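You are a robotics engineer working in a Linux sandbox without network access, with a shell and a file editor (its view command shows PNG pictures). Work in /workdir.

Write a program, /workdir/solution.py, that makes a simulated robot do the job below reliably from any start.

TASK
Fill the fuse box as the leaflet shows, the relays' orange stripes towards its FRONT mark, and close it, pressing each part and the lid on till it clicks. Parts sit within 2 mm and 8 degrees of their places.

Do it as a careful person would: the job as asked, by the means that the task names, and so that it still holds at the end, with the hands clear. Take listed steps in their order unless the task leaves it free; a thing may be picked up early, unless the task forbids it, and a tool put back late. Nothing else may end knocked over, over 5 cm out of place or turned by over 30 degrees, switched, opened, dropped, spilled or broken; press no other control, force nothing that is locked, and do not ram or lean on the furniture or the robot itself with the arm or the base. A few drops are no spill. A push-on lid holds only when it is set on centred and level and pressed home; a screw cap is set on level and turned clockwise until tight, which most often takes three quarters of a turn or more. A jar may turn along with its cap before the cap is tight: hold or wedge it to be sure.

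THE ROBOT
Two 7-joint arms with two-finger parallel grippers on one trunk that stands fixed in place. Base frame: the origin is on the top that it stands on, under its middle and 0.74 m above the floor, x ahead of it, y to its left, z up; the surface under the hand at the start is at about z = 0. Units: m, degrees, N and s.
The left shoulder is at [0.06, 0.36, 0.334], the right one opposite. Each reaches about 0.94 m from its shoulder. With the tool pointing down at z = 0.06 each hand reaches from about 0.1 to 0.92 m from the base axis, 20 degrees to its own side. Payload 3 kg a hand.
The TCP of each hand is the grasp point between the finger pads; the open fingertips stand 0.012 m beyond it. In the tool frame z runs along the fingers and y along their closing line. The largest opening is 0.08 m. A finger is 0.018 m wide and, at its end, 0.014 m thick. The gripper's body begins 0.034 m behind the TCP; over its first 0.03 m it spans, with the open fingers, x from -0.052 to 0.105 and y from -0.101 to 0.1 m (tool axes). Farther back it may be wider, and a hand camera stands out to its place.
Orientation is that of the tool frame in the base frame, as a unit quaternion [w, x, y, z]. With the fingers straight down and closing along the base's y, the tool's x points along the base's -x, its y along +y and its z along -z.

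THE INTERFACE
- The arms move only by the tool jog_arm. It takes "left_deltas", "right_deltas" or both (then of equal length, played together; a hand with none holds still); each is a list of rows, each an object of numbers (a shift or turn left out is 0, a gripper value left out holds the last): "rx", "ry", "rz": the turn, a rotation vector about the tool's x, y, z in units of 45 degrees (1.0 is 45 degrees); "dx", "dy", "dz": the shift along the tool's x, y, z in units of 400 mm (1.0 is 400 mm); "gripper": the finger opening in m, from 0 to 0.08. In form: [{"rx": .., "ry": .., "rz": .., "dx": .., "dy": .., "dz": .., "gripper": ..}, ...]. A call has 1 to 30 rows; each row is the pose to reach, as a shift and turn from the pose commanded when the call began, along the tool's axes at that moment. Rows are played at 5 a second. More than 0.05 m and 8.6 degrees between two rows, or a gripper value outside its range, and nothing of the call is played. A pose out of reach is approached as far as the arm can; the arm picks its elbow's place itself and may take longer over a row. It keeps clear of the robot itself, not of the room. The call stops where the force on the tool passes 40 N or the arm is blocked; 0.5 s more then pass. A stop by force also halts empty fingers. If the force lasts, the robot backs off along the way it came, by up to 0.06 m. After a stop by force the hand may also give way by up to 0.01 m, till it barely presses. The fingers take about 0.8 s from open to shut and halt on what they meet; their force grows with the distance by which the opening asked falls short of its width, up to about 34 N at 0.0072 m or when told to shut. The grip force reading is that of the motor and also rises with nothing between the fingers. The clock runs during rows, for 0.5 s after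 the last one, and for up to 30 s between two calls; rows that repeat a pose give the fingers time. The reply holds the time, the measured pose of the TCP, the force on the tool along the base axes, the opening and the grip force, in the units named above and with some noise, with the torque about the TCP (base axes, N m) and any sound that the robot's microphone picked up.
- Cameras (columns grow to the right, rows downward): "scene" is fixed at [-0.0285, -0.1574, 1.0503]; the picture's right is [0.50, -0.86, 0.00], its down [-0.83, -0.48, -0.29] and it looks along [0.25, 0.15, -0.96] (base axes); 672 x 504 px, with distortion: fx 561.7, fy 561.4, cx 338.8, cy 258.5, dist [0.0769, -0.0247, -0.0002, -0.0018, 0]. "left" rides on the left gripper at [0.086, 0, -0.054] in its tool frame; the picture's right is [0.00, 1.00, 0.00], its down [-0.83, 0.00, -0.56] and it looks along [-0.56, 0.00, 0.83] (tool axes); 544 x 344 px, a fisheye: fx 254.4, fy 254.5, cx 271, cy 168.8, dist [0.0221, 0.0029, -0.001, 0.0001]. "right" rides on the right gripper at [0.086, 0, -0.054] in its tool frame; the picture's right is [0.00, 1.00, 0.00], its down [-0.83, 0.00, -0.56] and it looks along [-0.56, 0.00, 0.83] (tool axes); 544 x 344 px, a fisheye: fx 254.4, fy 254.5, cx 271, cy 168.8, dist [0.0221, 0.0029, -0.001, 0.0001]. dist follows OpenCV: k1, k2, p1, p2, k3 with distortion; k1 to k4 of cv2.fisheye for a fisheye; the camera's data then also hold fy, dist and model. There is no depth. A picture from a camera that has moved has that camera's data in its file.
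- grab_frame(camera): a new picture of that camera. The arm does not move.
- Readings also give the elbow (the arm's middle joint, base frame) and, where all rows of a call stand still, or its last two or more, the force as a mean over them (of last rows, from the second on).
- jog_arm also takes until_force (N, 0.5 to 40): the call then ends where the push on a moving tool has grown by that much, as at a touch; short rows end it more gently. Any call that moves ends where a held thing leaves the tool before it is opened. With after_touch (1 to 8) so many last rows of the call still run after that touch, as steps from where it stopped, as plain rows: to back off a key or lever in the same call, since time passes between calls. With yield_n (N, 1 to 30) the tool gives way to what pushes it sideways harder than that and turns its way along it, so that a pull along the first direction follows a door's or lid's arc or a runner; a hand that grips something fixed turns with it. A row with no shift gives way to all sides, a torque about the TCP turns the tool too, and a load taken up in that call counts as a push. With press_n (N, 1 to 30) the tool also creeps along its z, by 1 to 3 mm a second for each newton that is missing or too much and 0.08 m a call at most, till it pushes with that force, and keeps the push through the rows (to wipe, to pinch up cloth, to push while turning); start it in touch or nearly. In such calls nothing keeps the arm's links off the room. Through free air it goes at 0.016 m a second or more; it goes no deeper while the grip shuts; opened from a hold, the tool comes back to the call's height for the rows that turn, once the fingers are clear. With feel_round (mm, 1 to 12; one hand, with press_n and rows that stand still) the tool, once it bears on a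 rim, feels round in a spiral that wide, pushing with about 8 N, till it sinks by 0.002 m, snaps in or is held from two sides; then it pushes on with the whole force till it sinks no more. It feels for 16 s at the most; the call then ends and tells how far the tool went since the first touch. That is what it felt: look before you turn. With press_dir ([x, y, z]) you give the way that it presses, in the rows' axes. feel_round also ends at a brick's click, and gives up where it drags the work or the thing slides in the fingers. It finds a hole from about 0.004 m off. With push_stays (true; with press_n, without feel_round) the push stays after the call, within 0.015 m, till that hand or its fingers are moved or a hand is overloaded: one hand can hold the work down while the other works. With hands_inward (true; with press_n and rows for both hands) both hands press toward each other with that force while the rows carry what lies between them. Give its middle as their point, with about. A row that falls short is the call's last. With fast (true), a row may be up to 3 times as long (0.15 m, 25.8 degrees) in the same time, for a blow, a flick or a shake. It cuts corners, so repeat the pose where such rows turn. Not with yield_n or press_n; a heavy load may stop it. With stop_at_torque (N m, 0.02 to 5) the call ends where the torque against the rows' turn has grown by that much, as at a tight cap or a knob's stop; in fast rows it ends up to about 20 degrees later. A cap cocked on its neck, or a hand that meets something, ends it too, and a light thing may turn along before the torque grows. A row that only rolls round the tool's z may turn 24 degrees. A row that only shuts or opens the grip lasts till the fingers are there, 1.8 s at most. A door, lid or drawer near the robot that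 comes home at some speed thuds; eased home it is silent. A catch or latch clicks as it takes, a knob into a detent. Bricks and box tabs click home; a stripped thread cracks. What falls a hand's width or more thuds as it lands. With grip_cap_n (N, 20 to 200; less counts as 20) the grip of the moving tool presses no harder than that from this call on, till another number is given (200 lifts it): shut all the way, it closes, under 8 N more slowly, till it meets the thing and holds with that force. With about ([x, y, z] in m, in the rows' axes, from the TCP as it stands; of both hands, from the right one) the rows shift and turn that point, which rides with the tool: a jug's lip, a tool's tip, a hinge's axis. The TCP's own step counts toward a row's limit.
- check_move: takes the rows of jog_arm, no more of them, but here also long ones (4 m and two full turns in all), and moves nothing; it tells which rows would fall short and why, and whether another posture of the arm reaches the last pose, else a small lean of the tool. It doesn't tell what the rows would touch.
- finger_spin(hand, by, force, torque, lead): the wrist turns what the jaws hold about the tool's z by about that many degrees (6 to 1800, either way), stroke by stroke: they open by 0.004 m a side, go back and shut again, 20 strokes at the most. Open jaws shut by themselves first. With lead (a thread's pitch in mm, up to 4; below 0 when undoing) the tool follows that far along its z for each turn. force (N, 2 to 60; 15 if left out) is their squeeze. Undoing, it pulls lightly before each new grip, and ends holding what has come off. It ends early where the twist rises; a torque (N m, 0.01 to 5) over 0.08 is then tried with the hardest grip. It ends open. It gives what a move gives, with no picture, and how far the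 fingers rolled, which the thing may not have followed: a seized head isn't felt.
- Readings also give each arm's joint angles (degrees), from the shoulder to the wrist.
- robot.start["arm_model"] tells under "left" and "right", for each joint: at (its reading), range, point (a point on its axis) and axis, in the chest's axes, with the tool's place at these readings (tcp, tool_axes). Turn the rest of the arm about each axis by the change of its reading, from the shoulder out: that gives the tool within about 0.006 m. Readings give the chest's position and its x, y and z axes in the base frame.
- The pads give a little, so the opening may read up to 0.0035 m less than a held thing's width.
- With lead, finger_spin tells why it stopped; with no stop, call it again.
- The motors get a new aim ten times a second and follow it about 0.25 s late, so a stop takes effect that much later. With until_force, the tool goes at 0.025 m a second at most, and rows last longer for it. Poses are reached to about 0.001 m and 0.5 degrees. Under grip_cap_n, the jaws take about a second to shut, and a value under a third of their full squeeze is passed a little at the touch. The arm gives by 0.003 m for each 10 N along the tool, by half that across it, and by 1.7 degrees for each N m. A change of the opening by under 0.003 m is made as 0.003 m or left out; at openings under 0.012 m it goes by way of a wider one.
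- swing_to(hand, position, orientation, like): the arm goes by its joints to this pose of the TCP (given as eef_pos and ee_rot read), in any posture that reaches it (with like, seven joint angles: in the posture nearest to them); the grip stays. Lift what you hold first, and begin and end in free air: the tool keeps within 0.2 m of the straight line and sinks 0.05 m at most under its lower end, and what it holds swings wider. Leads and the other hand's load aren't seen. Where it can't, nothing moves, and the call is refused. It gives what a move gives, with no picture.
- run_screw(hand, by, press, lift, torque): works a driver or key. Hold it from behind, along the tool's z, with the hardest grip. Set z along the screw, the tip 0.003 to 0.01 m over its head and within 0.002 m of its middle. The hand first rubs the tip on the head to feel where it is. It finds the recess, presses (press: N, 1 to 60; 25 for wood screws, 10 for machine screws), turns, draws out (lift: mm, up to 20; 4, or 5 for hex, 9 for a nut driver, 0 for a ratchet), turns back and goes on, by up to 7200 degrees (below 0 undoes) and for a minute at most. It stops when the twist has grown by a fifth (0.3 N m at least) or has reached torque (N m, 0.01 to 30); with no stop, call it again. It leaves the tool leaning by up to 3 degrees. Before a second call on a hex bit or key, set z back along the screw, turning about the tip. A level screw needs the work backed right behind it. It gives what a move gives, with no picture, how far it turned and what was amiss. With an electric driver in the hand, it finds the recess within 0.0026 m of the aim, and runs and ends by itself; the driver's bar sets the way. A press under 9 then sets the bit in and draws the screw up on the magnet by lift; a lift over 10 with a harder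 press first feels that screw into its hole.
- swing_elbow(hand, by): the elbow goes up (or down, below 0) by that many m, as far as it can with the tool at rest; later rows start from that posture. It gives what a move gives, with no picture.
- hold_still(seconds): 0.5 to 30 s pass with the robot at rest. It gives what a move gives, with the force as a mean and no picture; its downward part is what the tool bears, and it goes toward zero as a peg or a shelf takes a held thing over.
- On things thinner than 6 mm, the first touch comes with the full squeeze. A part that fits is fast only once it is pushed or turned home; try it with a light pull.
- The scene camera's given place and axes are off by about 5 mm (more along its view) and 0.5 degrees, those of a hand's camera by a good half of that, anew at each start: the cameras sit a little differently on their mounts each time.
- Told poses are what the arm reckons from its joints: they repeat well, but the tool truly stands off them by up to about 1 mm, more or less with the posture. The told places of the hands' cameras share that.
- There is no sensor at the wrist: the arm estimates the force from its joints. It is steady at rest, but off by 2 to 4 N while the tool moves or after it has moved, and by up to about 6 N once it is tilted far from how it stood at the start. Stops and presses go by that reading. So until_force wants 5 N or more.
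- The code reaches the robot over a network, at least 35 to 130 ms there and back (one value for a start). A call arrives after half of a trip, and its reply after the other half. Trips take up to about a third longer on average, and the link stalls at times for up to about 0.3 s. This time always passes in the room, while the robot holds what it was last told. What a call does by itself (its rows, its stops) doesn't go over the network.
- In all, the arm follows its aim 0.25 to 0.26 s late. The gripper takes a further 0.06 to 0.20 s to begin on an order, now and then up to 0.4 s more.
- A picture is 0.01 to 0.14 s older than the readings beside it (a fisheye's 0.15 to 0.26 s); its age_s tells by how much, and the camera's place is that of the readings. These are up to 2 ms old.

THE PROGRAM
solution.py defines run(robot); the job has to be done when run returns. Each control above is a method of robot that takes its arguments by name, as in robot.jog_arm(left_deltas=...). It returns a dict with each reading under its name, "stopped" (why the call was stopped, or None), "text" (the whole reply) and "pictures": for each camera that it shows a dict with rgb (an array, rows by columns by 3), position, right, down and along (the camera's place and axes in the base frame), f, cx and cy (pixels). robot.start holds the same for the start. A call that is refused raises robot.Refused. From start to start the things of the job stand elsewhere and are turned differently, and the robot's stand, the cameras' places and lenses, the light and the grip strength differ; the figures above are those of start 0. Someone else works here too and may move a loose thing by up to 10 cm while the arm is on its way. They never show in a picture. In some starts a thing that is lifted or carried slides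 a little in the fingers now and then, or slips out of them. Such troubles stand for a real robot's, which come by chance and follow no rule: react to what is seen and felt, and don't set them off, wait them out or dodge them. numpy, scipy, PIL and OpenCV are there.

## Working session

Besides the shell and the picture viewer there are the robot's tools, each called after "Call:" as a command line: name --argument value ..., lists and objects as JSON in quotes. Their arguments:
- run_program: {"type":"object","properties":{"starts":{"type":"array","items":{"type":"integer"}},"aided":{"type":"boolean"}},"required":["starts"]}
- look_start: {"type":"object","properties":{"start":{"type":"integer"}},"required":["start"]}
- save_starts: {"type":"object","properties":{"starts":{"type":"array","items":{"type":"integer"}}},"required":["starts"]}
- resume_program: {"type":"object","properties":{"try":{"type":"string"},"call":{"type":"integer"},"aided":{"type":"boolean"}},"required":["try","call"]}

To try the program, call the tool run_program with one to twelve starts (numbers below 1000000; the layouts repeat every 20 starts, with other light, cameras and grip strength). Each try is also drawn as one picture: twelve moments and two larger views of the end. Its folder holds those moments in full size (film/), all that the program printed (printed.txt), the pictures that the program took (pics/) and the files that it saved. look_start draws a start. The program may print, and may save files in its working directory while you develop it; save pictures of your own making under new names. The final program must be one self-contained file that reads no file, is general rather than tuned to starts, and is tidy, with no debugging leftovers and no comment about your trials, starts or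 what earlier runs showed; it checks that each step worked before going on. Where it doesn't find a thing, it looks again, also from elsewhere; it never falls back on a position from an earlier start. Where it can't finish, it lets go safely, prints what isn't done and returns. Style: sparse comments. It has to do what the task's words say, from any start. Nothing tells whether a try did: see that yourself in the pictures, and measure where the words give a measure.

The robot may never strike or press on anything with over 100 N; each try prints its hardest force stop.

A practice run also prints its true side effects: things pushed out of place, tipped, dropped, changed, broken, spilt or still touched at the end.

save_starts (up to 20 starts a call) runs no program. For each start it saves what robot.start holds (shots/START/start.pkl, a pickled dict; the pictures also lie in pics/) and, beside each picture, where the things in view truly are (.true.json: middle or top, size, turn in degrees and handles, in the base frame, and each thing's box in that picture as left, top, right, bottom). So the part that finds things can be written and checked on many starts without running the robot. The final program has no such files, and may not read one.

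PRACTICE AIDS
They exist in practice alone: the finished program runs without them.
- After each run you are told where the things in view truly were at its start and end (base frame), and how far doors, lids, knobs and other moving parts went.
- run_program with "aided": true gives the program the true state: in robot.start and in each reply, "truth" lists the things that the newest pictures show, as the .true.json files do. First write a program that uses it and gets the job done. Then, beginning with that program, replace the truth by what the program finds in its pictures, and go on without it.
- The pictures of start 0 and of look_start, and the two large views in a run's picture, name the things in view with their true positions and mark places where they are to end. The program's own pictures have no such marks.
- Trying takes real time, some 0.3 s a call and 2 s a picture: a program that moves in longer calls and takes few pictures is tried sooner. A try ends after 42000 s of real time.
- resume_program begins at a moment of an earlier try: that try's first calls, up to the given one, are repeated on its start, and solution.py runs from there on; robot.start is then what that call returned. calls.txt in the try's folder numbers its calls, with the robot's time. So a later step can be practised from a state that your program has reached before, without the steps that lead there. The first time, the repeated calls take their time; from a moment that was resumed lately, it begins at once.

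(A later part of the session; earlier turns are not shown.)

```bash
cd /workdir && cat src/c_parts.py
```

```text
# ---------------------------------------------------------------- colours

# Hue in degrees, least and most saturation.
TINTS = {"neutral": (90, 0, 0.02), "board": (172, 0.06, 0.09), "wood": (68, 0.07, 0.1),
         "pink": (10, 0.11, 0.3), "red": (34, 0.2, 1), "amber": (57, 0.16, 1),
         "yellow": (81, 0.19, 1), "green": (160, 0.19, 1), "blue": (249, 0.14, 1)}
LIGHT = ("neutral", "grey", "white", "label")
AMBER = ("amber", "orange", "brown", "brass")
LOOKALIKES = {**dict.fromkeys(LIGHT, LIGHT + ("black", "box")), **dict.fromkeys(AMBER, AMBER),
              **dict.fromkeys(("grey", "white"), LIGHT + ("black",)), "black": ("black", "box")}


def colour_maps(rgb, on_board, on_box):
    """For each colour, how much each pixel speaks for it, from -1 to 1."""
    def gap(chroma, name):
        hue, least, most = TINTS[name]
        turned = chroma * np.complex64(np.exp(-1j * np.radians(hue)))
        return np.abs(turned - np.clip(turned.real, least, most)) + (on_board & (name == "wood"))

    smooth = cv2.GaussianBlur(rgb, (0, 0), 0.7) + 4
    red, green, blue = np.moveaxis(smooth, -1, 0)
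    chroma = 0.707 * (red - green) + 0.408j * (red + green - 2 * blue)
    total, value = smooth.sum(-1), smooth.max(-1)
    board, wood = (gap(chroma / total, name) < 0.03 for name in ("board", "wood"))
    ground = np.float32((board | wood) & (value > 0.5 * np.median(value))) + 1e-6
    lit = ground * value / (1 + 0.4 * wood)
    light = (cv2.blur(lit, (71, 71)) + 0.05 * lit.sum() / ground.sum()) / (cv2.blur(ground, (71, 71)) + 0.05)
    # Glare adds white but takes no colour away, so bright pixels are not scaled down.
    chroma /= np.where(on_board, np.minimum(total, 2.8 * light), total)
    gaps = {name: gap(chroma, name) for name in TINTS}
    best, second = np.partition(list(gaps.values()), 1, axis=0)[:2]
    maps = {name: np.tanh((np.where(g > best, best, second) - g) / 0.025) for name, g in gaps.items()}

    if on_box.any():
        sheen = np.where(on_box, value, np.median(value[on_box])).clip(0, 255).astype(np.uint8)
        light = np.where(on_box, 3.6 * cv2.medianBlur(sheen, 101), light)

    def brighter(share):
        return np.tanh(np.log(value / light / share) / 0.25)

    maps["black"] = np.maximum(np.minimum(maps["neutral"], -brighter(0.7)),
                               np.minimum(np.maximum(maps["neutral"], maps["board"]), -brighter(0.35)))
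    maps["grey"] = maps["white"] = np.minimum(maps["neutral"], brighter(0.45))
    maps["brown"] = np.minimum(maps["amber"], -brighter(1.4))
    maps["orange"] = np.minimum(maps["amber"], brighter(0.8))
    maps["label"] = np.maximum(maps["neutral"], np.minimum(maps["board"], 0))
    maps["brass"] = np.maximum(np.maximum(maps["amber"], maps["yellow"]), 0)
    return {name: m.astype(np.float32) for name, m in maps.items()}


class Sight:
    """A view together with the known things that hide parts in it or look like them."""

    def __init__(self, view, things):
        self.view, self.maps = view, {}
        self.depth = np.full(view.grey.shape, 2000, np.float32)
        self.shows = np.full(view.grey.shape, -1)
        self.things = list(things) + view.hand
        rays = view.all_rays
        for index, solid in enumerate(self.things):
            way, radius = solid.pose.p - view.pose.p, norm(solid.half)
            cone = np.sqrt(way @ way - radius ** 2) if way @ way > radius ** 2 else -np.inf
            near = np.nonzero(rays @ way > cone)
            depth = solid.entry(view.pose.p, rays[near])
            front = depth < self.depth[near]
            near = near[0][front], near[1][front]
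            self.depth[near], self.shows[near] = depth[front], index
        self.depth[~view.covers(view.all_pixels)] = 0
        on_board = self.showing(lambda colour: colour not in ("wood", None))
        on_box = self.showing(lambda colour: colour == "box")
        self.colours = colour_maps(view.rgb, cv2.erode(on_board, np.ones((5, 5))) > 0, on_box > 0)

    def showing(self, test):
        return np.array([test(thing.colour) for thing in self.things] + [False], np.uint8)[self.shows]

    def evidence(self, colour):
        """Where a known thing explains the colour, it says nothing for a part."""
        if colour not in self.maps:
            alike = self.showing(lambda other: other is None or other in LOOKALIKES.get(colour, [colour]))
            self.maps[colour] = np.minimum(self.colours[colour], 1 - cv2.dilate(alike, np.ones((3, 3))))
        return self.maps[colour]

    def look_up(self, points):
        pixels = self.view.project(points).astype(np.float32)
        depth = cv2.remap(self.depth, pixels[..., 0], pixels[..., 1], cv2.INTER_NEAREST)
        return pixels, norm(points - self.view.pose.p) < depth + 1.5


# ---------------------------------------------------------------- the parts
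# Part frame: origin in the middle of the top face, z out of it, a relay's stripe towards -x.

class Kind:
    """A shape: body, pins and the mark on its top.

    The fingers take it bite deep. Less than entry above its place, it is inside its socket.
    """

    def __init__(self, name, size, bite, entry, mark, pins=()):
        self.name, self.size, self.bite, self.entry = name, np.array(size, float), bite, entry
        self.body = Solid.standing(0, 0, *size[:2], -size[2], 0)
        self.pins = [Solid.standing(x, 0, length, width, -size[2] - depth, -size[2], colour)
                     for x, length, width, depth, colour in pins]
        self.corners = np.concatenate([solid.corners() for solid in [self.body] + self.pins])
        self.height = -self.corners[:, 2].min()
        self.mark = Solid.standing(mark[0], 0, *mark[1:3], -0.01, 0.01, mark[3])
        self.keyed = mark[0] != 0
        body, mark = self.body.dots(np.cbrt(self.size.prod()) / 8), self.mark.dots(1.2)
        self.skins = [(None, body[self.mark.distance(body[:, :3]) > 0.5])]
        if self.mark.colour:
            self.skins.append((self.mark.colour, mark[mark[:, 5] > 0] * (1, 1, 1, 1, 1, 1, 2)))
        self.skins += [(pin.colour, pin.dots(pin.half[0] / 3)) for pin in self.pins]


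CUBE = Kind("cube relay", (28, 28, 25), 9, 10.3, (-10.8, 3.4, 24.5, "amber"), [(0, 20, 20, 11, "brass")])
MICRO = Kind("micro relay", (22, 15, 25), 9, 10.3, (-7.8, 3, 11, "amber"), [(0, 16, 10, 11, "brass")])
CARTRIDGE = Kind("cartridge fuse", (12, 14, 22), 8, 7.8, (0, 7.5, 11.5, "label"))
BLADE = Kind("blade fuse", (19, 5, 12), 6, 6, (0, 6, 4, None), [(x, 5.2, 0.8, 7, "neutral") for x in (-4.6, 4.6)])
# The lid's handle is its body; the clear shell says nothing in a picture.
LID = Kind("lid", (14, 56, 15), 10.5, 2.5, (0, 1, 1, None), [(0, 129, 223, 25, "white")])
LID.skins = LID.skins[:1]

# The holders on the board: the kind that each takes, its outside, and the height of its floor.
HOLDERS = [(kind, Solid.standing(*spot, length, width, BOARD_TOP, top, "white"), floor)
           for kind, length, width, top, floor, spots in (
               (CUBE, 37, 37, 24.5, 13, product((-28, 42, 112), [235])),
               (MICRO, 29, 26.5, 24.5, 13, product((-28, 42, 112), [168])),
               (CARTRIDGE, 22.5, 24.5, 17, 12, ((127, -160), (127, -205), (127, -250), (177, -182), (177, -228))),
               (BLADE, 28, 14, 20.3, 13.5, product((-28, 47), (-152, -188, -224, -260))))
           for spot in spots]


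class Part:
    """A part, its place in the box's frame, and where it was last seen in the kit's frame."""

    def __init__(self, kind, colour, place):
        self.kind, self.colour, self.place = kind, colour, Pose(place)
        self.name, self.depth = f"{colour} {kind.name}", BOX_TOP + kind.height - place[2]
        self.pose, self.home, self.tried = None, False, []
        self.places = [self.place @ Pose(R=turn(Z, yaw)) for yaw in (0, 180)[:2 - kind.keyed]]

    def solids(self, pose):
        return [self.kind.body.placed(pose, self.colour)] + [pin.placed(pose) for pin in self.kind.pins]

    def rate(self, p, R, sights, thin=1, marks=True):
        return agreement(self.kind, self.colour, p, R, sights, thin, marks)[0]

    def quality(self, pose, sights):
        """From -1 to 1, how well the pictures bear out this pose."""
        score, area = agreement(self.kind, self.colour, pose.p[None], pose.R[None], sights)
        return score[0] / (area[0] + 150)

    def right_way_round(self, pose, sights):
        """The pose turned about its z so that the stripe is where the pictures show it."""
        yaws = range(0, 360, 90 if self.kind is CUBE else 180 if self.kind.keyed else 360)
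        poses = [pose @ Pose(R=turn(Z, yaw)) for yaw in yaws]
        scores = [self.quality(turned, sights) + 0.02 * (turned is poses[0]) for turned in poses]
        if len(poses) > 1: print("stripe", np.array(scores))
        return poses[np.argmax(scores)]

    def snap(self, pose, sights, leeway):
        kind = self.kind
        marked = [kind.mark] * bool(kind.mark.colour) + kind.pins * (not kind.keyed)
        ways = (np.array(leeway[:3]) > 0.5) * (sights[-1].view.pose.R.T[:2] @ pose.R)
        starts = [pose] + [pose @ Pose(step * way / norm(way)) for way in ways for step in (-1.2, 1.2)]
        return max((snap([kind.body] + marked, start, sights, leeway) for start in starts), key=lambda f: f[0])[1]

    def fit(self, pose, sights, floors, spread, thin=1, marks=True):
        def rate(p, R):
            corners = self.kind.corners @ R.transpose(0, 2, 1) + p[:, None]
            sunk = floor_under(corners.mean(1), floors) - corners[..., 2].min(1)
            return self.rate(p, R, sights, thin, marks) - 40 * np.maximum(sunk, 0) ** 2

        return climb(rate, pose, spread, self.kind.body.pose.p)


def leaflet_plan():
    """The parts in the leaflet's order; each row runs from the left to the right."""
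    rows = ((CUBE, "black grey black", 41.5, (86.2, 42.2, -1.8), 63),
            (MICRO, "blue white blue", 41.5, (-37.8, -65.8, -93.8), 63),
            (CARTRIDGE, "green pink yellow blue red", 0.4, (86.4, 43.2, 0, -43.2, -86.4), 63),
            (BLADE, "red blue orange yellow red green brown blue", -37.5, np.arange(94.5, -95, -27), 58),
            (LID, "black", 0, [0], 83.5))
    return [Part(kind, colour, (x, y, top))
            for kind, colours, x, ys, top in rows for colour, y in zip(colours.split(), ys)]


def agreement(kind, colour, p, R, sights, thin=1, marks=True):
    """For many poses: the picture area for the part less that against it, and their sum."""
    score, area = np.zeros((2, len(p)))
    for sight in sights:
        eye = np.einsum("bi,bij->bj", sight.view.pose.p - p, R)
        for shade, dots in kind.skins[:None if marks else 1]:
            dots = dots[::thin]
            rays = eye[:, None] - dots[:, :3]
            reach = norm(rays)
            weight = np.maximum((rays * dots[:, 3:6]).sum(-1), 0) * dots[:, 6] * thin * 250 ** 2 / reach ** 3
            if shade and dots[0, 2] < -1:
                weight *= np.isinf(kind.body.entry(dots[:, :3], rays))
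            pixels, visible = sight.look_up(dots[:, :3] @ R.transpose(0, 2, 1) + p[:, None])
            weight *= visible
            evidence = weight * sample(sight.evidence(shade or colour), pixels)
            score += evidence.sum(1)
            area += np.abs(evidence).sum(1)
    return score, area


def climb(rate, pose, spread, centre, rounds=7):
    """Random search for the best-rated pose near a given one."""
    rng, mean, spread = np.random.default_rng(0), np.zeros(6), np.array(spread, float)
    for _ in range(rounds):
        moves = mean + spread * rng.normal(size=(70, 6))
        moves[0] = mean
        R = turn(moves[:, 3:], 1) @ pose.R
        p = pose @ centre + moves[:, :3] - R @ centre
        scores = rate(p, R)
        elite = moves[np.argsort(-scores)[:10]]
        mean, spread = elite.mean(0), 0.45 * spread + 0.55 * elite.std(0)
    best = scores.argmax()
    return scores[best], Pose(p[best], R[best])


def outline(body, view):
    """Points on the visible edges of a cuboid, in its own frame, and the edges' directions."""
    eye, points, ways = body.pose.inv @ view.pose.p, [np.zeros((0, 3))], [np.zeros((0, 3))]
    for way in np.eye(3):
        for corner in grid(*[(0,) if along else (-1, 1) for along in way]).reshape(-1, 3):
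            if np.any(eye * corner > body.half) and (body.half[2] > 0.1 or corner[2] > 0):
                ends = view.project(body.pose @ ((corner + [way, -way]) * body.half))
                count = int(min(norm(ends[0] - ends[1]) / 5, 12))
                shares = (np.arange(count) + 0.5) / max(count, 1) * 1.7 - 0.85
                points.append((corner + shares[:, None] * way) * body.half)
                ways.append(np.tile(way, (count, 1)))
    return np.concatenate(points), np.concatenate(ways)


def find_edges(view, points, ways, reach):
    """The nearest strong edge across each point: its pixel, its normal and its weight."""
    pixels = view.project(points)
    along = view.project(points + 0.1 * ways) - pixels
    along /= norm(along)[:, None]
    across, steps = along[:, ::-1] * (1, -1), np.arange(-reach - 1, reach + 1.01, 0.25)
    strip = (pixels[:, None, None] + steps[:, None, None] * across[:, None, None]
             + np.arange(-2, 3)[:, None] * along[:, None, None])
    light = (sample(view.rgb, strip, cv2.INTER_CUBIC).mean(2).clip(0) + 6) ** 1.6
    profile = light / (3 * light.mean(1, keepdims=True) ** 0.7)
    slope, steps = norm(profile[:, 6:] - profile[:, :-6]), steps[4:-4]
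    before, here, after = slope[:, :-2], slope[:, 1:-1], slope[:, 2:]
    strength = (here > before) * (here >= after) * here * np.exp(-(steps / reach) ** 2)
    shifts = steps + 0.125 * (before - after) / np.minimum(before - 2 * here + after, -1e-6)
    shift = np.clip(shifts[np.arange(len(points)), strength.argmax(1)], -reach, reach)
    return pixels + shift[:, None] * across, across, np.minimum(strength.max(1), 1)


def snap(solids, pose, sights, leeway):
    """Refine a pose by laying the edges of its cuboids on those in the pictures; gives a score too."""
    move = np.zeros(6)
    for reach in (3, 2, 1.5):
        edges, now = [], pose.nudged(move)
        for sight, solid in product(sights, solids):
            points, ways = outline(solid.placed(now), sight.view)
            if len(points):
                points = solid.pose @ points
                visible = sight.look_up((now @ points)[None])[1][0]
                if solid is not solids[0]:
                    rays = now.inv @ sight.view.pose.p - points
                    visible &= np.isinf(solids[0].entry(points + 0.002 * rays, rays))
                pixels, across, weight = find_edges(sight.view, now @ points, ways @ now.R.T, reach)
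                edges.append((sight.view, points, pixels, across * (weight * visible)[:, None]))

        def misses(v):
            at = pose.nudged(v)
            return np.concatenate([((view.project(at @ points) - pixels) * across).sum(1)
                                   for view, points, pixels, across in edges])

        for _ in range(4):
            off = misses(move)
            slopes = np.array([misses(move + 0.01 * step) - off for step in np.eye(6)]) / 0.01
            trust, stiff = 1 / (0.25 + (2 * off / reach) ** 2), 1 / np.square(leeway)
            move -= np.linalg.solve(slopes * trust @ slopes.T + np.diag(stiff), slopes * trust @ off + stiff * move)
    weights = np.concatenate([norm(across) for *_, across in edges])
    return weights @ np.exp(-(misses(move) / (weights + 1e-9)) ** 2), pose.nudged(move)


# ---------------------------------------------------------------- searching

def floor_under(points, floors):
    """The height of the highest of the level solids under each point."""
    tops = [np.where(np.all(np.abs(s.pose.inv @ points)[..., :2] < s.half[:2], -1), s.pose.p[2] + s.half[2], 0)
            for s in floors]
    return np.max(tops, 0)


def laid_flat(kind, pose, floors):
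    """The nearest pose in which the part lies flat on the floor under it."""
    up, middle = pose.R[2], pose @ kind.body.pose.p
    axis = np.sign(up) * (np.abs(up) == np.abs(up).max())
    R = Rotation.align_vectors([Z], [pose.R @ axis])[0].as_matrix() @ pose.R
    flat = Pose(middle - R @ kind.body.pose.p, R)
    return flat + Z * (floor_under(middle, floors) - (flat @ kind.corners)[:, 2].min())


def likely_spots(part, sights, floors, middle, reach):
    """Where several pictures agree on the part's colour."""
    plan = middle * (1, 1, 0) + grid(*[np.arange(-r, r + 1, 2) for r in reach], [0])[:, :, 0]
    plan[..., 2] = floor_under(plan, floors)
    kind, layers = part.kind, []
    for height in (kind.size.min() / 2, kind.height - kind.size[2] / 2):
        total, count = np.zeros((2,) + plan.shape[:2])
        for sight in sights:
            pixels, visible = sight.look_up(plan + height * Z)
            total += visible * sample(sight.evidence(part.colour), pixels)
            count += visible
        layers.append(cv2.GaussianBlur(np.maximum(total / (count + 1), 0), (0, 0), kind.size.mean() / 8))
    votes, spots = np.max(layers, 0), []
    while len(spots) < 3 and votes.max() > 0.1:
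        spots.append(plan.reshape(-1, 3)[votes.argmax()])
        votes[norm(plan[..., :2] - spots[-1][:2]) < kind.size.max()] = 0
    return spots


def nearest(sights, point, count=6):
    seeing = [sight for sight in sights if sight.view.sees(point[None])[0]]
    return sorted(seeing, key=lambda sight: norm(sight.view.pose.p - point))[:count]


def resting_poses(part, sights, floors, spot):
    """Scored poses of the part at rest near a spot, the best first: the shape decides, then the marks."""
    kind, found = part.kind, []
    offsets = np.arange(-2, 3) * kind.size.max() / 7
    trials = grid(offsets, offsets, [0, 5], np.arange(0, 180, 15)).reshape(-1, 4)
    for attitude in (np.eye(3), turn(X, 180), turn(X, 90), turn(Y, 90)):
        R = turn(trials[:, 3:] * Z, 1) @ attitude
        p = (spot + trials[:, :3] - R @ kind.body.pose.p) * (1, 1, 0)
        p[:, 2] = floor_under(p + R @ kind.body.pose.p, floors) + trials[:, 2] - (kind.corners @ attitude[2]).min()
        best = part.rate(p, R, sights, 6, marks=False).argmax()
        found.append(part.fit(Pose(p[best], R[best]), sights, floors, (2, 2, 1.5, 3, 3, 7), 3, marks=False))
    return lookalikes(part, max(found, key=lambda f: f[0])[1], sights, floors)


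def lookalikes(part, pose, sights, floors):
    """Scored poses that fill about the same space as this one, the best first."""
    kind, centre, found = part.kind, part.kind.body.pose, []
    for R in Rotation.create_group("O").as_matrix().round():
        twin = not kind.keyed and R[:, 0] @ (4, 2, 1) < 0
        if not twin and np.abs(np.abs(R) @ kind.size - kind.size).max() < 3.5:
            found.append(pose @ centre @ Pose(R=R) @ centre.inv)
    scores = part.rate(np.array([f.p for f in found]), np.array([f.R for f in found]), sights)
    found = [part.fit(found[i], sights, floors, (1, 1, 1, 2, 2, 2), 2) for i in np.argsort(-scores)[:4]]
    return sorted(found, key=lambda f: -f[0])
```

```bash
cd /workdir && cat src/d_arm.py src/e_job.py
```

```text
# ---------------------------------------------------------------- the arms

GIVE, SPRAWL = 0.33, 0.1  # mm per newton that a pressing hand yields upwards, and away from its shoulder


class Chain:
    """Kinematics of one arm, for many poses at once."""
    REST = np.radians([0, -10, 0, 135, 0, 55, 0])
    MARGIN = np.radians([[25, 20, 25, 45, 25, 45, 35], [25, 20, 25, 16, 25, 25, 35]])

    def __init__(self, start, side):
        model = start["arm_model"][side]
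        chest = Pose(np.multiply(start["chest position"], 1000), np.transpose(start["chest axes"]))
        self.zero, self.limits = np.radians(model["at"]), np.radians(model["range"]).T
        self.points = chest @ np.multiply(model["point"], 1000)
        self.axes = np.array(model["axis"]) @ chest.R.T
        self.tool = told_pose(start, side)

    def forward(self, q):
        R, t = np.tile(np.eye(3), (len(q), 1, 1)), np.zeros((len(q), 3))
        points, axes = [], []
        for point, axis, angle in zip(self.points, self.axes, (q - self.zero).T):
            points.append(R @ point + t)
            axes.append(R @ axis)
            R = R @ Rotation.from_rotvec(angle[:, None] * axis).as_matrix()
            t = points[-1] - R @ point
        return R @ self.tool.p + t, R @ self.tool.R, np.stack(points, 1), np.stack(axes, 1)

    def crowding(self, q):
        low, high = self.limits[0] + self.MARGIN[0], self.limits[1] - self.MARGIN[1]
        return np.minimum(q - low, 0) / self.MARGIN[0] + np.maximum(q - high, 0) / self.MARGIN[1]

    def solve(self, poses):
        """Elbow-up joint angles for each pose and their strain, inf where out of reach."""
        p, R = np.array([g.p for g in poses]), np.array([g.R for g in poses])
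        q = np.tile(self.REST, (len(poses), 1))
        wrist = p - 200 * R[:, :, 2] - self.points[0]
        q[:, 0] = np.arctan2(wrist[:, 1], wrist[:, 0]) * self.axes[0, 2]
        rest = self.forward(q)[1].transpose(0, 2, 1) @ R
        q[:, 6] = (np.arctan2(rest[:, 1, 0] - rest[:, 0, 1], rest[:, 0, 0] + rest[:, 1, 1])
                   * (self.axes[6] @ self.tool.R[:, 2]))
        roll = self.limits[:, 6].mean()
        for count in range(45):
            at, facing, points, axes = self.forward(q)
            spin = Rotation.from_matrix(R @ facing.transpose(0, 2, 1)).as_rotvec()
            error = np.c_[p - at, 300 * spin][..., None]
            J = np.concatenate([np.cross(axes, at[:, None] - points), 300 * axes], 2)
            inverse = J @ np.linalg.inv(J.transpose(0, 2, 1) @ J + 100 * np.eye(6))
            ease = (-0.25 * self.crowding(q) - q * (0, 0, 0.3, 0, 0.06, 0, 0))[..., None] * (count < 38)
            step = (ease + inverse @ (error - J.transpose(0, 2, 1) @ ease))[..., 0]
            q += step / np.maximum(np.abs(step).max(1, keepdims=True) / 0.35, 1)
            q[:, :6] = np.clip(q[:, :6], *self.limits[:, :6])
            q[:, 6] = (q[:, 6] - roll + np.pi) % (2 * np.pi) + roll - np.pi
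        crowding = np.abs(self.crowding(q))
        strain = (crowding ** 2).sum(1) + 0.3 * q[:, 2] ** 2
        return q, np.where((norm(error[..., 0]) < 1) & (crowding.max(1) < 0.8), strain, np.inf)


def told_pose(reading, side):
    w, *xyz = reading[side + "_ee_rot"]
    return Pose(np.multiply(reading[side + "_eef_pos"], 1000), Rotation.from_quat([*xyz, w]).as_matrix())


def along(path, pace):
    """Poses a row apart on a chain of poses, easing into and out of a long way."""
    ends = np.cumsum([0] + [max(np.divide(a.gap(b), (pace, 7))) + 1e-6 for a, b in zip(path, path[1:])])
    count = int(ends[-1]) + 1
    shares = np.linspace(0, 1, count + 1)[1:]
    if count > 1 and (pace > 20 or path[0].gap(path[-1])[1] > 15):
        shares = np.r_[0.3 / count, np.linspace(0, 1, count + 2)[1:-1], 1 - 0.2 / count, 1]
    spots = np.interp(shares * ends[-1], ends, range(len(path))) * (1 - 1e-9)
    return [path[int(spot)].towards(path[int(spot) + 1], spot % 1) for spot in spots]


class Link:
    """The robot with its newest readings, and whether a click has been heard."""

    def __init__(self, robot):
        self.robot, self.reading, self.clicked = robot, robot.start, False

    def call(self, name, **arguments):
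        try:
            reply = getattr(self.robot, name)(**arguments)
        except self.robot.Refused as refusal:
            raise Setback(f"{name} was refused: {refusal}") from None
        if "left_eef_pos" in reply:
            self.reading = reply
        heard = [line for line in reply["text"].splitlines() if line.startswith("heard")]
        self.clicked |= any("snap" in line or "click" in line for line in heard)
        if "left the tool" in (reply.get("stopped") or ""):
            raise Slipped("a part slipped out of the fingers")
        return reply


class Arm:
    """One arm. Its poses are in the common frame: the told pose plus a calibrated bias."""

    def __init__(self, link, side):
        self.link, self.side = link, side
        self.chain = Chain(link.reading, side)
        self.bias, self.mount = np.zeros(3), CAMERA
        self.aim = self.pose
        self.home = Pose((535, self.chain.points[0, 1], 430), DOWN)

    def read(self, name):
        return np.array(self.link.reading[f"{self.side}_{name}"])

    @property
    def pose(self):
        return told_pose(self.link.reading, self.side) + self.bias

    @property
    def opening(self):
        return 1000 * float(self.read("gripper_width"))

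    @property
    def joints(self):
        return np.radians(self.read("joint angles"))

    @property
    def force(self):
        return self.read("wrist_force")

    def shift_bias(self, shift):
        self.bias, self.aim = self.bias + shift, self.aim + shift

    def rows(self, poses, grip=None):
        rows, last = [], 0
        for pose, opening in zip(poses, np.broadcast_to(grip, len(poses))):
            step = self.aim.inv @ pose
            spin = turn_of(step.R)
            last = spin if norm(spin - last) < 180 else spin - 360 * spin / norm(spin)
            rows.append(dict(zip(("dx", "dy", "dz", "rx", "ry", "rz"), np.r_[step.p / 400, last / 45].tolist())))
            if opening is not None:
                rows[-1]["gripper"] = float(np.clip(opening, 0, 80)) / 1000
        return rows

    def play(self, poses, grip=None, **options):
        """Play one row for each pose; tells whether the call was stopped."""
        reply = self.link.call("jog_arm", **{self.side + "_deltas": self.rows(poses, grip)}, **options)
        off, skew = self.pose.gap(poses[-1])
        adrift = (off > 2.2 or skew > 1.2) and norm(self.force) < 5
        self.aim = self.pose if reply["stopped"] or adrift else poses[-1]
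        return bool(reply["stopped"])

    def move(self, goal, pace=35, grip=None, via=()):
        """Go through free air."""
        for path in (via, ()):
            poses = along([self.aim, *path, goal], pace) + [goal]
            for first in range(0, len(poses), 30):
                if self.play(poses[first:first + 30], grip):
                    raise Setback(f"the {self.side} hand was stopped on its way")
            off, skew = self.pose.gap(goal)
            if off < 2.2 and skew < 1.2:
                return
        if off > 4 or skew > 2:
            raise Setback(f"the {self.side} hand fell short")

    def reaches(self, poses):
        reply = self.link.call("check_move", **{self.side + "_deltas": self.rows(poses)})
        return "fall short" not in reply["text"]

    def raise_elbow(self):
        """Bring the elbow back up if it has drifted sideways."""
        upright = self.chain.forward(self.chain.solve([self.aim])[0])[2][0, 3]
        if norm(self.chain.forward(self.joints[None])[2][0, 3] - upright) > 55:
            self.link.call("swing_elbow", hand=self.side, by=0.3)

    def grip(self, opening):
        self.play([self.aim] * 2, opening)

    def touch(self, goal, force=5):
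        """Creep towards a pose; tells whether something was met."""
        return self.play(along([self.aim, goal], max(1.5, self.aim.gap(goal)[0] / 25)), until_force=force)

    def over(self, pose):
        return (self.pose.p - pose.p)[2]

    def braced(self, pose, force):
        """What to aim at in the plane so that the hand stays over the pose while it pushes."""
        outwards = (self.aim.p - self.chain.points[0]) * (1, 1, 0)
        return pose + -SPRAWL * max(force - 4, 0) * outwards / norm(outwards) + (self.aim.p - pose.p) * Z

    def shove(self, pose, force):
        """Push harder than a press can, by aiming as deep as the arm gives under that force."""
        goal = self.braced(pose, force) + (self.pose.p - self.aim.p - GIVE * force) * Z
        self.play(along([self.aim, goal], 1) + [goal] * 2)

    def press(self, poses, force):
        """Push straight down with a force while following the poses in the plane."""
        poses = [self.braced(pose, force) for pose in poses]
        self.link.call("jog_arm", **{self.side + "_deltas": self.rows(poses)},
                       press_n=force, press_dir=(-Z @ self.aim.R).tolist())
        self.aim = poses[-1] + (self.pose.p - poses[-1].p - GIVE * force) * Z

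    def wiggle(self, spot, force, radius):
        """Press while going round in a small circle."""
        self.press([spot + radius * turn(Z, angle) @ X for angle in range(0, 540, 45)] + [spot] * 3, force)

    def look(self):
        time.sleep(0.4)  # the picture lags behind the readings
        picture = self.link.call("grab_frame", camera=self.side)["pictures"][self.side]
        axes = Rotation.from_matrix(np.transpose([picture[k] for k in ("right", "down", "along")]))
        return View(picture, Pose(self.pose.p, axes.as_matrix() @ CAMERA.R.T), self.mount, self.opening)


# ---------------------------------------------------------------- moving about

CRUISE = 76
ROBOT = [Solid.standing(45, 0, 100, 100, 0, 900)] + [
    Solid.standing(x, y, *block) for y in (-360, 360)
    for x, *block in ((20, 230, 90, 0, 220), (10, 205, 170, 0, 220), (60, 180, 240, 220, 420))]


@cache
def hand_points(opening):
    return np.concatenate([s.skin(3) for s in fingers(opening)] + [s.skin(14) for s in PALM])


class Bench:
    """Both arms at the kit: calibration, and travel that keeps clear of what stands there."""

    def __init__(self, robot):
        self.link = Link(robot)
        self.arms = [Arm(self.link, side) for side in ("right", "left")]
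        self.kit = self.box = None
        self.room, self.parts, self.lettering = [], [], Lettering()

    def other(self, arm):
        return self.arms[arm is self.arms[0]]

    def where(self, part):
        return self.box @ part.place if part.home else self.kit @ part.pose

    def obstacles(self, but=None, gone=()):
        if not self.kit:
            return ROBOT
        solids = [BOARD.placed(self.kit)] + [holder.placed(self.kit) for _, holder, _ in HOLDERS]
        solids += [s.placed(self.box) for s in BOX] + self.room + ROBOT
        parts = [part for part in self.parts if part.pose and part not in (but, *gone)]
        return sum([part.solids(self.where(part)) for part in parts], solids)

    def elbow_room(self, arm, q):
        """Whether the elbow clears the walls, also where it leans back and may drift outwards."""
        elbows, shoulder = arm.chain.forward(q)[2][:, 2], arm.chain.points[0]
        drifted = shoulder + np.outer(np.sin(np.maximum(-q[:, 1], 0)), 320 * Y * np.sign(shoulder[1]))
        return np.all([(wall.distance(elbows) > 100) & (wall.distance(drifted) > 70) for wall in self.room], 0)

    def ease(self, arm, poses):
        """Joint angles and strain for each pose; the strain is inf where the arm can't take it."""
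        q, strain = arm.chain.solve(poses)
        return q, np.where(self.elbow_room(arm, q), strain, np.inf)

    def upright(self, x, y, z, yaw):
        return self.kit @ Pose((x, y, z), turn(Z, yaw) @ DOWN)

    def travel(self, arm, goal, load=(), grip=None):
        """Go up, across and down, turning the way round that the joints allow."""
        points = np.concatenate([hand_points(round(max(arm.opening, grip or 0)))] + [s.skin(4) for s in load])
        solids, shares = self.obstacles(), np.linspace(0, 1, 15)[:, None]

        def raised(pose, floor=CRUISE):
            return pose + max(0, floor - (pose @ points)[:, 2].min()) * Z

        def free_path(start, end):
            arc, R = arm.chain.forward(arm.joints + shares * (arm.chain.solve([end])[0] - arm.joints))[:2]
            line = start.p + shares * (end.p - start.p)
            for places, floor in product((line, arc), (CRUISE - 10, CRUISE + 50)):
                path = [raised(Pose(*spot), floor) for spot in zip(places, R)][1:-1]
                if (np.isfinite(self.ease(arm, path)[1][2:-2]).all()
                        and all(clearance(solids, pose @ points) > 4 for pose in path) and arm.reaches(path + [end])):
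                    return path

        if raised(arm.aim).gap(arm.aim)[0] > 1:
            arm.move(raised(arm.aim))
        arm.raise_elbow()
        end = raised(goal)
        if path := free_path(arm.aim, end):
            arm.move(end, grip=grip, via=path)
        elif arm.aim.gap(arm.home)[0] > 10 and goal is not arm.home:
            self.travel(arm, arm.home, load)
            return self.travel(arm, goal, load, grip)
        else:
            raise Setback(f"no free way for the {arm.side} hand")
        if end.gap(goal)[0] > 1:
            arm.move(goal)

    def take_turn(self, arm):
        idle = self.other(arm)
        if idle.pose.gap(idle.home)[0] > 10:
            self.travel(idle, idle.home)

    def look_from(self, arm, pose, grip=80):
        self.take_turn(arm)
        self.travel(arm, pose, grip=grip)
        return arm.look()

    def strain(self, arm, poses, opening=80):
        """How awkward each pose is for this arm; inf where it is out of reach or blocked."""
        solids, points = self.obstacles(), hand_points(opening)
        return np.array([s if np.isfinite(s) and clearance(solids, pose @ points) > 6 else np.inf
                         for s, pose in zip(self.ease(arm, poses)[1], poses)])

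    def easiest(self, poses):
        """For each pose the arm that takes it with the least strain, or None."""
        strain = np.array([self.strain(arm, poses) for arm in self.arms])
        return [self.arms[s.argmin()] if s.min() < 1 else None for s in strain.T]

    def register(self):
        """Find the box, then calibrate each hand's height and camera on it."""
        for arm in self.arms:
            arm.raise_elbow()
            arm.move(arm.home, via=[arm.aim + (400 - arm.aim.p[2]) * Z])
        scout = self.arms[0]
        for x, y in ((360, 0), (400, -140), (400, 140), (470, 0)):
            view = self.look_from(scout, Pose((x, y, 260), turn(Y, 25) @ DOWN))
            kit, count = fit_labels(view, find_box(view))
            if count >= 8:
                break
        else:
            raise Setback("the fuse box is not in sight")
        self.kit = self.box = levelled(kit)
        self.room = [s.placed(self.kit) for s in ROOM]
        for arm in self.arms:
            self.calibrate(arm, first=arm is scout)

    def calibrate(self, arm, first):
        away = -np.sign(arm.home.p[1])
        self.take_turn(arm)
        spots = [self.upright(0, y * away, BOX_TOP + TIP, yaw * away) for y in (21, 65) for yaw in (0, 45, 90)]
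        spot = spots[np.argmin(self.strain(arm, [spot + 14 * Z for spot in spots], 0).round(1))]
        self.travel(arm, spot + 14 * Z, grip=0)
        if not arm.touch(spot + -10 * Z) or arm.pose.gap(spot)[0] > 9:
            raise Setback("the box's top is not where it was seen")
        arm.shift_bias((spot.p - arm.pose.p) * Z)
        views = []
        for yaw, z in ((0, 135), (45, 165), (90, 145), (165, 135), (-70, 150)):
            poses = [self.upright(x, y * away, z, yaw * away) for x in (0, 25) for y in (0, 40, -40)]
            strain = self.strain(arm, poses).round(1)
            if strain.min() < 1.5:
                views.append(self.look_from(arm, poses[strain.argmin()]))
        kit, arm.mount = fit_mount(views, self.kit, CAMERA)
        if first:
            self.kit = self.box = kit
        for view in views:
            view.set_pose(view.tool, arm.mount)
            self.lettering.learn(view, kit)
        arm.shift_bias(self.kit.p - kit.p)
```

```bash
cd /workdir && cat src/f_plan.py src/g_find.py
```

```text
# ---------------------------------------------------------------- planning grasps

PASS_BITE, LEANS = 5.5, (0, 15, 30)
PAD = grid((-9, 9), [0], (-8, TIP)).reshape(-1, 3)
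STAGES = grid(range(-50, 220, 25), range(-240, 240, 25), [0]).reshape(-1, 3)


class Grasp:
    """The tool's pose in a part's frame, the part's width between the pads, and what speaks against it."""

    def __init__(self, tool, width, cost=0):
        self.tool, self.width, self.cost = tool, width, cost

    def opening(self, gap):
        return max(round(self.width + 2 * gap), 12)


@cache
def top_grasps(kind, bite, lean=0):
    """Ways to take a part by its top, with the tool upright or leaning away from its camera."""
    tool = Pose((lean / 4.6 - 9, 0, bite + lean / 30), turn(Y, lean)) @ Pose((9, 0, -TIP))
    return [Grasp(Pose(R=turn(Z, yaw) @ DOWN) @ tool, width, 4 / np.sqrt(bite * min(length, 18)) + lean / 50)
            for yaws, (length, width) in (((0, 180), kind.size[:2]), ((90, -90), kind.size[1::-1]))
            for yaw in yaws if width < 40]


@cache
def side_grasps(kind, up):
    """Ways to take a part from above however it lies: a list for each attitude of the tool, firmest first."""
    up, found = np.array(up), []
    down, foot = -np.sign(up) * (np.abs(up) == np.abs(up).max()), (kind.corners @ up).min()
    for across, sign, tilt in product(np.eye(3), (1, -1), (0, 15, -15, 30, -30)):
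        if abs(up @ across) > 0.3:
            continue
        size = np.where(across * Z, kind.height, kind.size)
        ticks = [[0] if along else np.arange(0.25 - half, half, 0.5) for along, half in zip(across, kind.body.half)]
        face = kind.body.pose @ grid(*ticks).reshape(-1, 3)
        ahead = turn(across, tilt) @ down
        R, alike = np.c_[np.cross(sign * across, ahead), sign * across, ahead], []
        for offset, height in product(np.arange(-16, 16.1, 0.8), (0.8, 3.5, 7, 10, 13.5)):
            tool = Pose(offset * R[:, 0] - Z * size / 2, R)
            tool += down * ((tool @ PAD @ up).min() - foot - height)
            x, _, z = (tool.inv @ face).T
            area = np.sum((np.abs(x) < 8.5) & (z < TIP - 0.7) & (z > -8)) / 4
            cost = 4 / np.sqrt(np.clip(area, 1, 150)) + abs(tilt) / 150 + abs(offset) / 100
            if area >= max(14, len(face) / 32):
                alike.append(Grasp(tool, size @ across, cost + 0.4 * across[2] + 0.1 * (height < 2)))
        found.append(sorted(alike, key=lambda grasp: grasp.cost))
    return found


@cache
def giving_grasps(kind, up, taking):
    """Those of the side grasps that leave the top free for a second hand."""
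    taker = taking.tool @ hand_points(taking.opening(3))

    def has_room(grasp):
        hand = fingers(grasp.width) + fingers(grasp.opening(3)) + PALM
        return clearance(hand, grasp.tool.inv @ taker) > 1

    low = [[grasp for grasp in alike if (grasp.tool @ PAD)[:, 2].max() < -PASS_BITE - 1.2]
           for alike in side_grasps(kind, up)]
    return [list(filter(has_room, alike)) for alike in low if any(map(has_room, alike[::5] + alike[-1:]))]


def higher(solids, level):
    return [solid for solid in solids if solid.corners()[:, 2].max() > level + 0.5]


def up_in(pose):
    return tuple(pose.R[2].round(2) + 0)


@dataclass
class Plan:
    """An arm takes the part to its socket, to the other hand, or to a goal in the kit's frame."""
    action: str
    cost: float
    arm: Arm
    grasp: Grasp
    gap: float
    goal: Pose = None
    taking: Grasp = None
    meeting: Pose = None


def cheapest(plans, limit=np.inf):
    return min((plan for plan in plans if plan.cost < limit), key=lambda plan: plan.cost, default=None)


class Planner(Bench):
    """Chooses who takes a part and how: straight to its socket, by way of the other hand, or aside first."""

    def finger_gap(self, pose, grasp, solids):
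        """The widest gap beside the part with which the hand comes down freely; 0 where it can't."""
        tool = pose @ grasp.tool
        for gap in (4, 2.5, 1.5):
            points = hand_points(grasp.opening(gap))
            if all(clearance(solids, (tool + rise * Z) @ points) > 0.6 for rise in (0, 6)):
                return gap
        return 0

    def free_grasps(self, pose, attitudes, solids):
        """For each attitude of the tool the best free grasp, its gap, and each arm's strain there."""
        pose = self.kit @ pose
        for alike in filter(None, attitudes):
            strain = [self.ease(arm, [pose @ alike[0].tool])[1][0] for arm in self.arms]
            free = ((grasp, gap) for grasp in alike if (gap := self.finger_gap(pose, grasp, solids)))
            if min(strain) < 2 and (best := min(islice(free, 5), key=lambda f: f[0].cost + 0.5 / f[1], default=None)):
                yield from ((arm, *best, s + 2 * best[0].cost + 1 / best[1])
                            for arm, s in zip(self.arms, strain) if s < 2)

    def socket_option(self, part, arm, grasp):
        """The strain and the part's place for the easier way round in which it fits its socket."""
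        goals, solids = [self.box @ place for place in part.places], self.obstacles(but=part)
        strain = self.ease(arm, [goal @ grasp.tool for goal in goals])[1] + (0, 0.3)[:len(goals)]
        strain += [0 if self.finger_gap(goal, grasp, solids) > 2 else np.inf for goal in goals]
        return strain.min(), part.places[strain.argmin()]

    def fitting_grasp(self, part, arm, tool):
        """Of the top grasps that close the same way as this tool, the best for the socket, with its strain."""
        grasps = [max(top_grasps(part.kind, part.kind.bite, lean), key=lambda grasp: grasp.tool.R[:, 1] @ tool.R[:, 1])
                  for lean in LEANS]
        strain = [self.socket_option(part, arm, grasp)[0] + 2 * grasp.cost for grasp in grasps]
        return min(strain), grasps[np.argmin(strain)]

    @cache
    def meeting(self, giver, giving, taking):
        """The strain and the part's pose at which both hands hold it most easily."""
        apart = (giving.tool.R - taking.tool.R)[:, 2] * np.sign(giver.home.p[1])
        facing = Rotation.align_vectors([-Y], [apart])[0].as_matrix()
        poses = [Pose((x, 0, z), turn(Z, yaw) @ turn(X, lean) @ turn(Y, roll) @ facing)
                 for x, z in ((380, 300), (450, 360)) for roll in range(0, 360, 20)
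                 for yaw, lean in ((0, 0), (20, 0), (-20, 0), (0, 20), (0, -20))]
        hands = (giver, giving), (self.other(giver), taking)
        strain = sum(self.ease(arm, [pose @ grasp.tool for pose in poses])[1] for arm, grasp in hands)
        for index in np.argsort(strain)[:20]:
            points = np.concatenate([poses[index] @ grasp.tool @ (hand_points(20) - back * Z)
                                     for _, grasp in hands for back in (0, 100)])
            if clearance(self.room + ROBOT, points) > 15:
                return strain[index], poses[index]
        return np.inf, None

    def direct_plans(self, part, pose, solids, leans):
        attitudes = [[grasp] for lean in leans for grasp in top_grasps(part.kind, part.kind.bite, lean)]
        for arm, grasp, gap, cost in self.free_grasps(pose, attitudes * int(pose.R[2, 2] > 0.95), solids):
            cost += self.socket_option(part, arm, grasp)[0] + part.tried.count((arm, grasp)) / 2
            yield Plan("fit", cost, arm, grasp, gap)

    def pass_plans(self, part, pose, solids):
        for taking in top_grasps(part.kind, PASS_BITE):
            onward = cache(lambda arm: self.fitting_grasp(part, self.other(arm), taking.tool)[0])
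            attitudes = giving_grasps(part.kind, up_in(pose), taking)
            for arm, grasp, gap, cost in self.free_grasps(pose, attitudes, solids):
                if onward(arm) < 3.5:
                    strain, meeting = self.meeting(arm, grasp, taking)
                    cost += strain + onward(arm) + part.tried.count((arm, grasp)) / 2
                    yield Plan("pass", cost, arm, grasp, gap, taking=taking, meeting=meeting)

    def plan_fitting(self, part, pose, solids):
        """The best way from this pose into the socket, or None."""
        return (cheapest(self.direct_plans(part, pose, solids, LEANS[:1]), 3)
                or cheapest(self.direct_plans(part, pose, solids, LEANS), 5)
                or cheapest(self.pass_plans(part, pose, solids), 7.5))

    def free_poses(self, part, pose, solids):
        """Poses like this one, but on the freest spots of the board, each with a cost."""
        flat = laid_flat(part.kind, pose + -(pose @ part.kind.body.pose.p), [BOARD])
        standing = higher(solids, BOARD_TOP)
        room = [clearance(standing, self.kit @ (spot + [BOARD_TOP * Z]), 40) for spot in STAGES]
        return [(Pose(STAGES[i], turn(Z, yaw)) @ flat, (40 - room[i]) / 15)
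                for i in np.argsort(room)[:-25:-1] for yaw in range(0, 360, 30)]

    def plan_aside(self, part, now, later):
        """A way to lift the part to a free spot from which it can be fitted later, or None."""
        kind, plans = part.kind, []
        goals = self.free_poses(part, part.pose, later)
        grasps = self.free_grasps(part.pose, side_grasps(kind, up_in(part.pose)), now)
        for arm, grasp, gap, cost in sorted(grasps, key=lambda g: g[3])[:3]:
            strain = self.ease(arm, [self.kit @ goal @ grasp.tool for goal, _ in goals])[1]
            plans += [Plan("aside", cost + s + more, arm, grasp, gap, goal)
                      for (goal, more), s in zip(goals, strain) if s < 2]
        up = up_in(goals[0][0])
        onward = top_grasps(kind, kind.bite) if up[2] > 0.9 else [
            alike[0] for taking in top_grasps(kind, PASS_BITE) for alike in giving_grasps(kind, up, taking)]
        roomy = (plan for plan in sorted(plans, key=lambda plan: plan.cost)
                 if self.finger_gap(self.kit @ plan.goal, plan.grasp, later) > 2
                 and any(self.finger_gap(self.kit @ plan.goal, grasp, later) > 2 for grasp in onward))
        workable = (replace(plan, cost=plan.cost + following.cost) for plan in islice(roomy, 40)
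                    if (following := self.plan_fitting(part, plan.goal, later)))
        return cheapest(islice(workable, 5))

    def plan_drag(self, part, solids):
        """A way to draw the part out of a tight spot under the closed fingertips, or None."""
        skin = np.concatenate([solid.skin(2) for solid in part.solids(part.pose)])
        middle, (foot, top) = part.pose @ part.kind.body.pose.p, np.percentile(skin[:, 2], (0, 100))
        solids = higher(solids, foot + 2)

        def room(shift):
            return clearance(solids, self.kit @ (skin + shift), 17)

        def free(tool, shift):
            return all(clearance(solids, (tool + self.kit.R @ shift * share) @ hand_points(0)) > 1.2
                       for share in (0, 0.5, 1))

        shifts = [length * turn(Z, angle) @ X for angle in range(0, 360, 15) for length in (10, 16, 24, 34)]
        shifts = [shift for shift in shifts if room(shift) > room(0) + 2
                  and all(room(share * shift) > min(room(0) - 0.1, 1) for share in (0.1, 0.3, 0.5, 0.7))
                  and floor_under(middle + 1.5 * shift, [BOARD]) == floor_under(middle, [BOARD])]
        offsets = sorted(grid(*[range(-8, 9, 2)] * 2, [0]).reshape(-1, 3), key=norm)[:49]
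        for shift, offset in product(sorted(shifts, key=lambda shift: norm(shift) / 6 - room(shift))[:8], offsets):
            tools = [self.upright(*(middle + offset)[:2], top + TIP, yaw) for yaw in range(0, 360, 30)]
            tools = [tool for tool in tools if free(tool, shift)]
            plans = [Plan("drag", strain, arm, Grasp((self.kit @ part.pose).inv @ tool, 0), 0, part.pose + shift)
                     for arm in self.arms if tools for tool, strain in zip(tools, self.ease(arm, tools)[1]) if strain < 1]
            if plans:
                return cheapest(plans)


# ---------------------------------------------------------------- taking stock

ZONES = ((10, -215), (150, -205), (42, 200))
LID_REST = Pose((155, 0, 52))


class Stock(Planner):
    """Keeps track of where each part lies."""

    def __init__(self, robot):
        super().__init__(robot)
        self.parts = leaflet_plan()
        self.lid = self.parts[-1]

    def floors(self, part):
        floors = [BOARD] + [Solid.standing(*holder.pose.p[:2], 10, 10, 0, floor) for _, holder, floor in HOLDERS]
        shell = self.lid.solids(self.where(self.lid))[1:] if self.lid.pose and part is not self.lid else []
        return [s.placed(self.kit) for s in floors] + [s.placed(self.box) for s in BOX] + shell

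    def sights(self, views, part, more=()):
        things = self.obstacles(but=part) + [s.placed(self.box) for s in PRINT] + list(more)
        return [Sight(view, things) for view in views]

    def views_from(self, poses):
        """Pictures from those of the poses that an arm can take."""
        views, takers = [], self.easiest(poses)
        for arm in sorted(self.arms, key=lambda arm: -arm.pose.gap(arm.home)[0]):
            for pose in [pose for pose, taker in zip(poses, takers) if taker is arm]:
                with suppress(Setback):
                    views.append(self.look_from(arm, pose))
        return views

    def views_around(self, spots, height=120):
        return self.views_from([self.upright(x, y, height, yaw) for x, y in spots for yaw in (-90, 0, 90, 180)])

    def check_box(self):
        """Look at the box from above and follow it; where it has gone far, so has the board."""
        for yaw in (0, 90, -90, 180):
            for view in self.views_from([self.upright(20, 0, 180, yaw)]):
                for guess in (self.box, find_box(view)):
                    box, count = fit_labels(view, guess, leeway=(8, 8, 1, 0.1, 0.1, 2))
                    print("box", count, box.p - self.box.p, box.p - self.kit.p)
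                    if count > 6:
                        self.box = levelled(box)
                        if self.box.gap(self.kit)[0] > 8:
                            self.kit = self.box
                        return

    def survey(self):
        """Find the parts that stand in the holders, then those that lie about."""
        self.lid.pose = LID_REST
        views = self.views_around(ZONES)
        sights, guesses = self.sights(views, None), []
        for kind, holder, floor in HOLDERS:
            pose = Pose((*holder.pose.p[:2], floor + kind.height))
            near = nearest(sights, self.kit @ pose.p)
            guesses += [(part.quality(self.kit @ pose, near), part, pose) for part in self.parts if part.kind is kind]
        for quality, part, pose in sorted(guesses, key=lambda guess: -guess[0]):
            if quality > -0.3 and not part.pose and all(other.pose is not pose for other in self.parts):
                part.pose = pose
        for part in self.parts:
            if not part.pose:
                self.find(part, views, (40, 0), (210, 380))

    def find(self, part, views, middle, reach):
        """Search the pictures for the part within a reach of a point of the kit's plan."""
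        sights, floors, found = self.sights(views, part), self.floors(part), []
        for spot in likely_spots(part, sights, floors, self.kit @ (*middle, 0), reach):
            if near := nearest(sights, spot + 8 * Z):
                score, pose = resting_poses(part, near, floors, spot)[0]
                if part.quality(pose, near) > 0.25:
                    found.append((score, part.snap(pose, near, (1, 1, 1, 2, 2, 2))))
        part.pose = self.at_rest(part, max(found, key=lambda f: f[0])[1]) if found else None
        print("find", part.name, len(views), [round(f[0]) for f in found], part.pose and (part.pose.p, part.pose.R[:, 2], part.pose.R[:, 0]))
        return bool(found)

    def at_rest(self, part, pose):
        """A measured pose in the kit's frame; what lies nearly flat lies quite flat."""
        flat = laid_flat(part.kind, pose, self.floors(part))
        off, skew = pose.gap(flat)
        return self.kit.inv @ (flat if off < 2.5 and skew < 6 else pose)

    def search(self, part):
        """Look for a part round where it was last, then all over the table."""
        if part.pose:
            last = (part.pose @ part.kind.body.pose.p)[:2]
            views = self.views_around([last])
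            with suppress(Setback):
                pose = self.measure(part, self.kit @ part.pose, self.sights(views, part), least=0.45)
                part.pose = self.at_rest(part, pose)
                return
            if self.find(part, views, last, (70, 70)):
                return
        wide = self.views_around([(60, -190), (60, 190), (20, 0)], 230)
        for spot in likely_spots(part, self.sights(wide, part), self.floors(part), self.kit @ (40, 0, 0), (300, 480)):
            spot = (self.kit.inv @ spot)[:2]
            if self.find(part, self.views_around([spot]), spot, (50, 50)):
                return
        raise Setback(f"the {part.name} is nowhere to be seen")

    def measure(self, part, pose, sights, flat=False, least=0.2):
        """The part's exact pose from close pictures, given one that is nearly right; flat, it keeps its height."""
        middle, free = part.kind.body.pose.p, np.where(flat, (1, 1, 0.02, 0.02, 0.02, 1), 1)
        rough = part.fit(pose, sights, ROOM[:1], free * (1.5, 1.5, 0.7, 1, 1, 3), 2)[1]
        near = rough if pose.gap(rough)[1] > 6 else pose + (rough @ middle - pose @ middle)
        fine = part.snap(near, sights, (free.reshape(2, 3) @ pose.R ** 2).ravel() * (1, 1, 1, 2, 2, 2))
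        quality = part.quality(fine, sights)
        print("measure", part.name, "flat" * int(flat), "q%.2f" % quality, "rough", (rough.p - pose.p).round(1), turn_of(rough.R @ pose.R.T).round(1), "fine", (fine.p - pose.p).round(1), turn_of(fine.R @ pose.R.T).round(1))
        off, skew = pose.gap(fine)
        if quality < least or off > 4.5 or skew > 12:
            raise Setback(f"the {part.name} is not where it was seen")
        return fine
```

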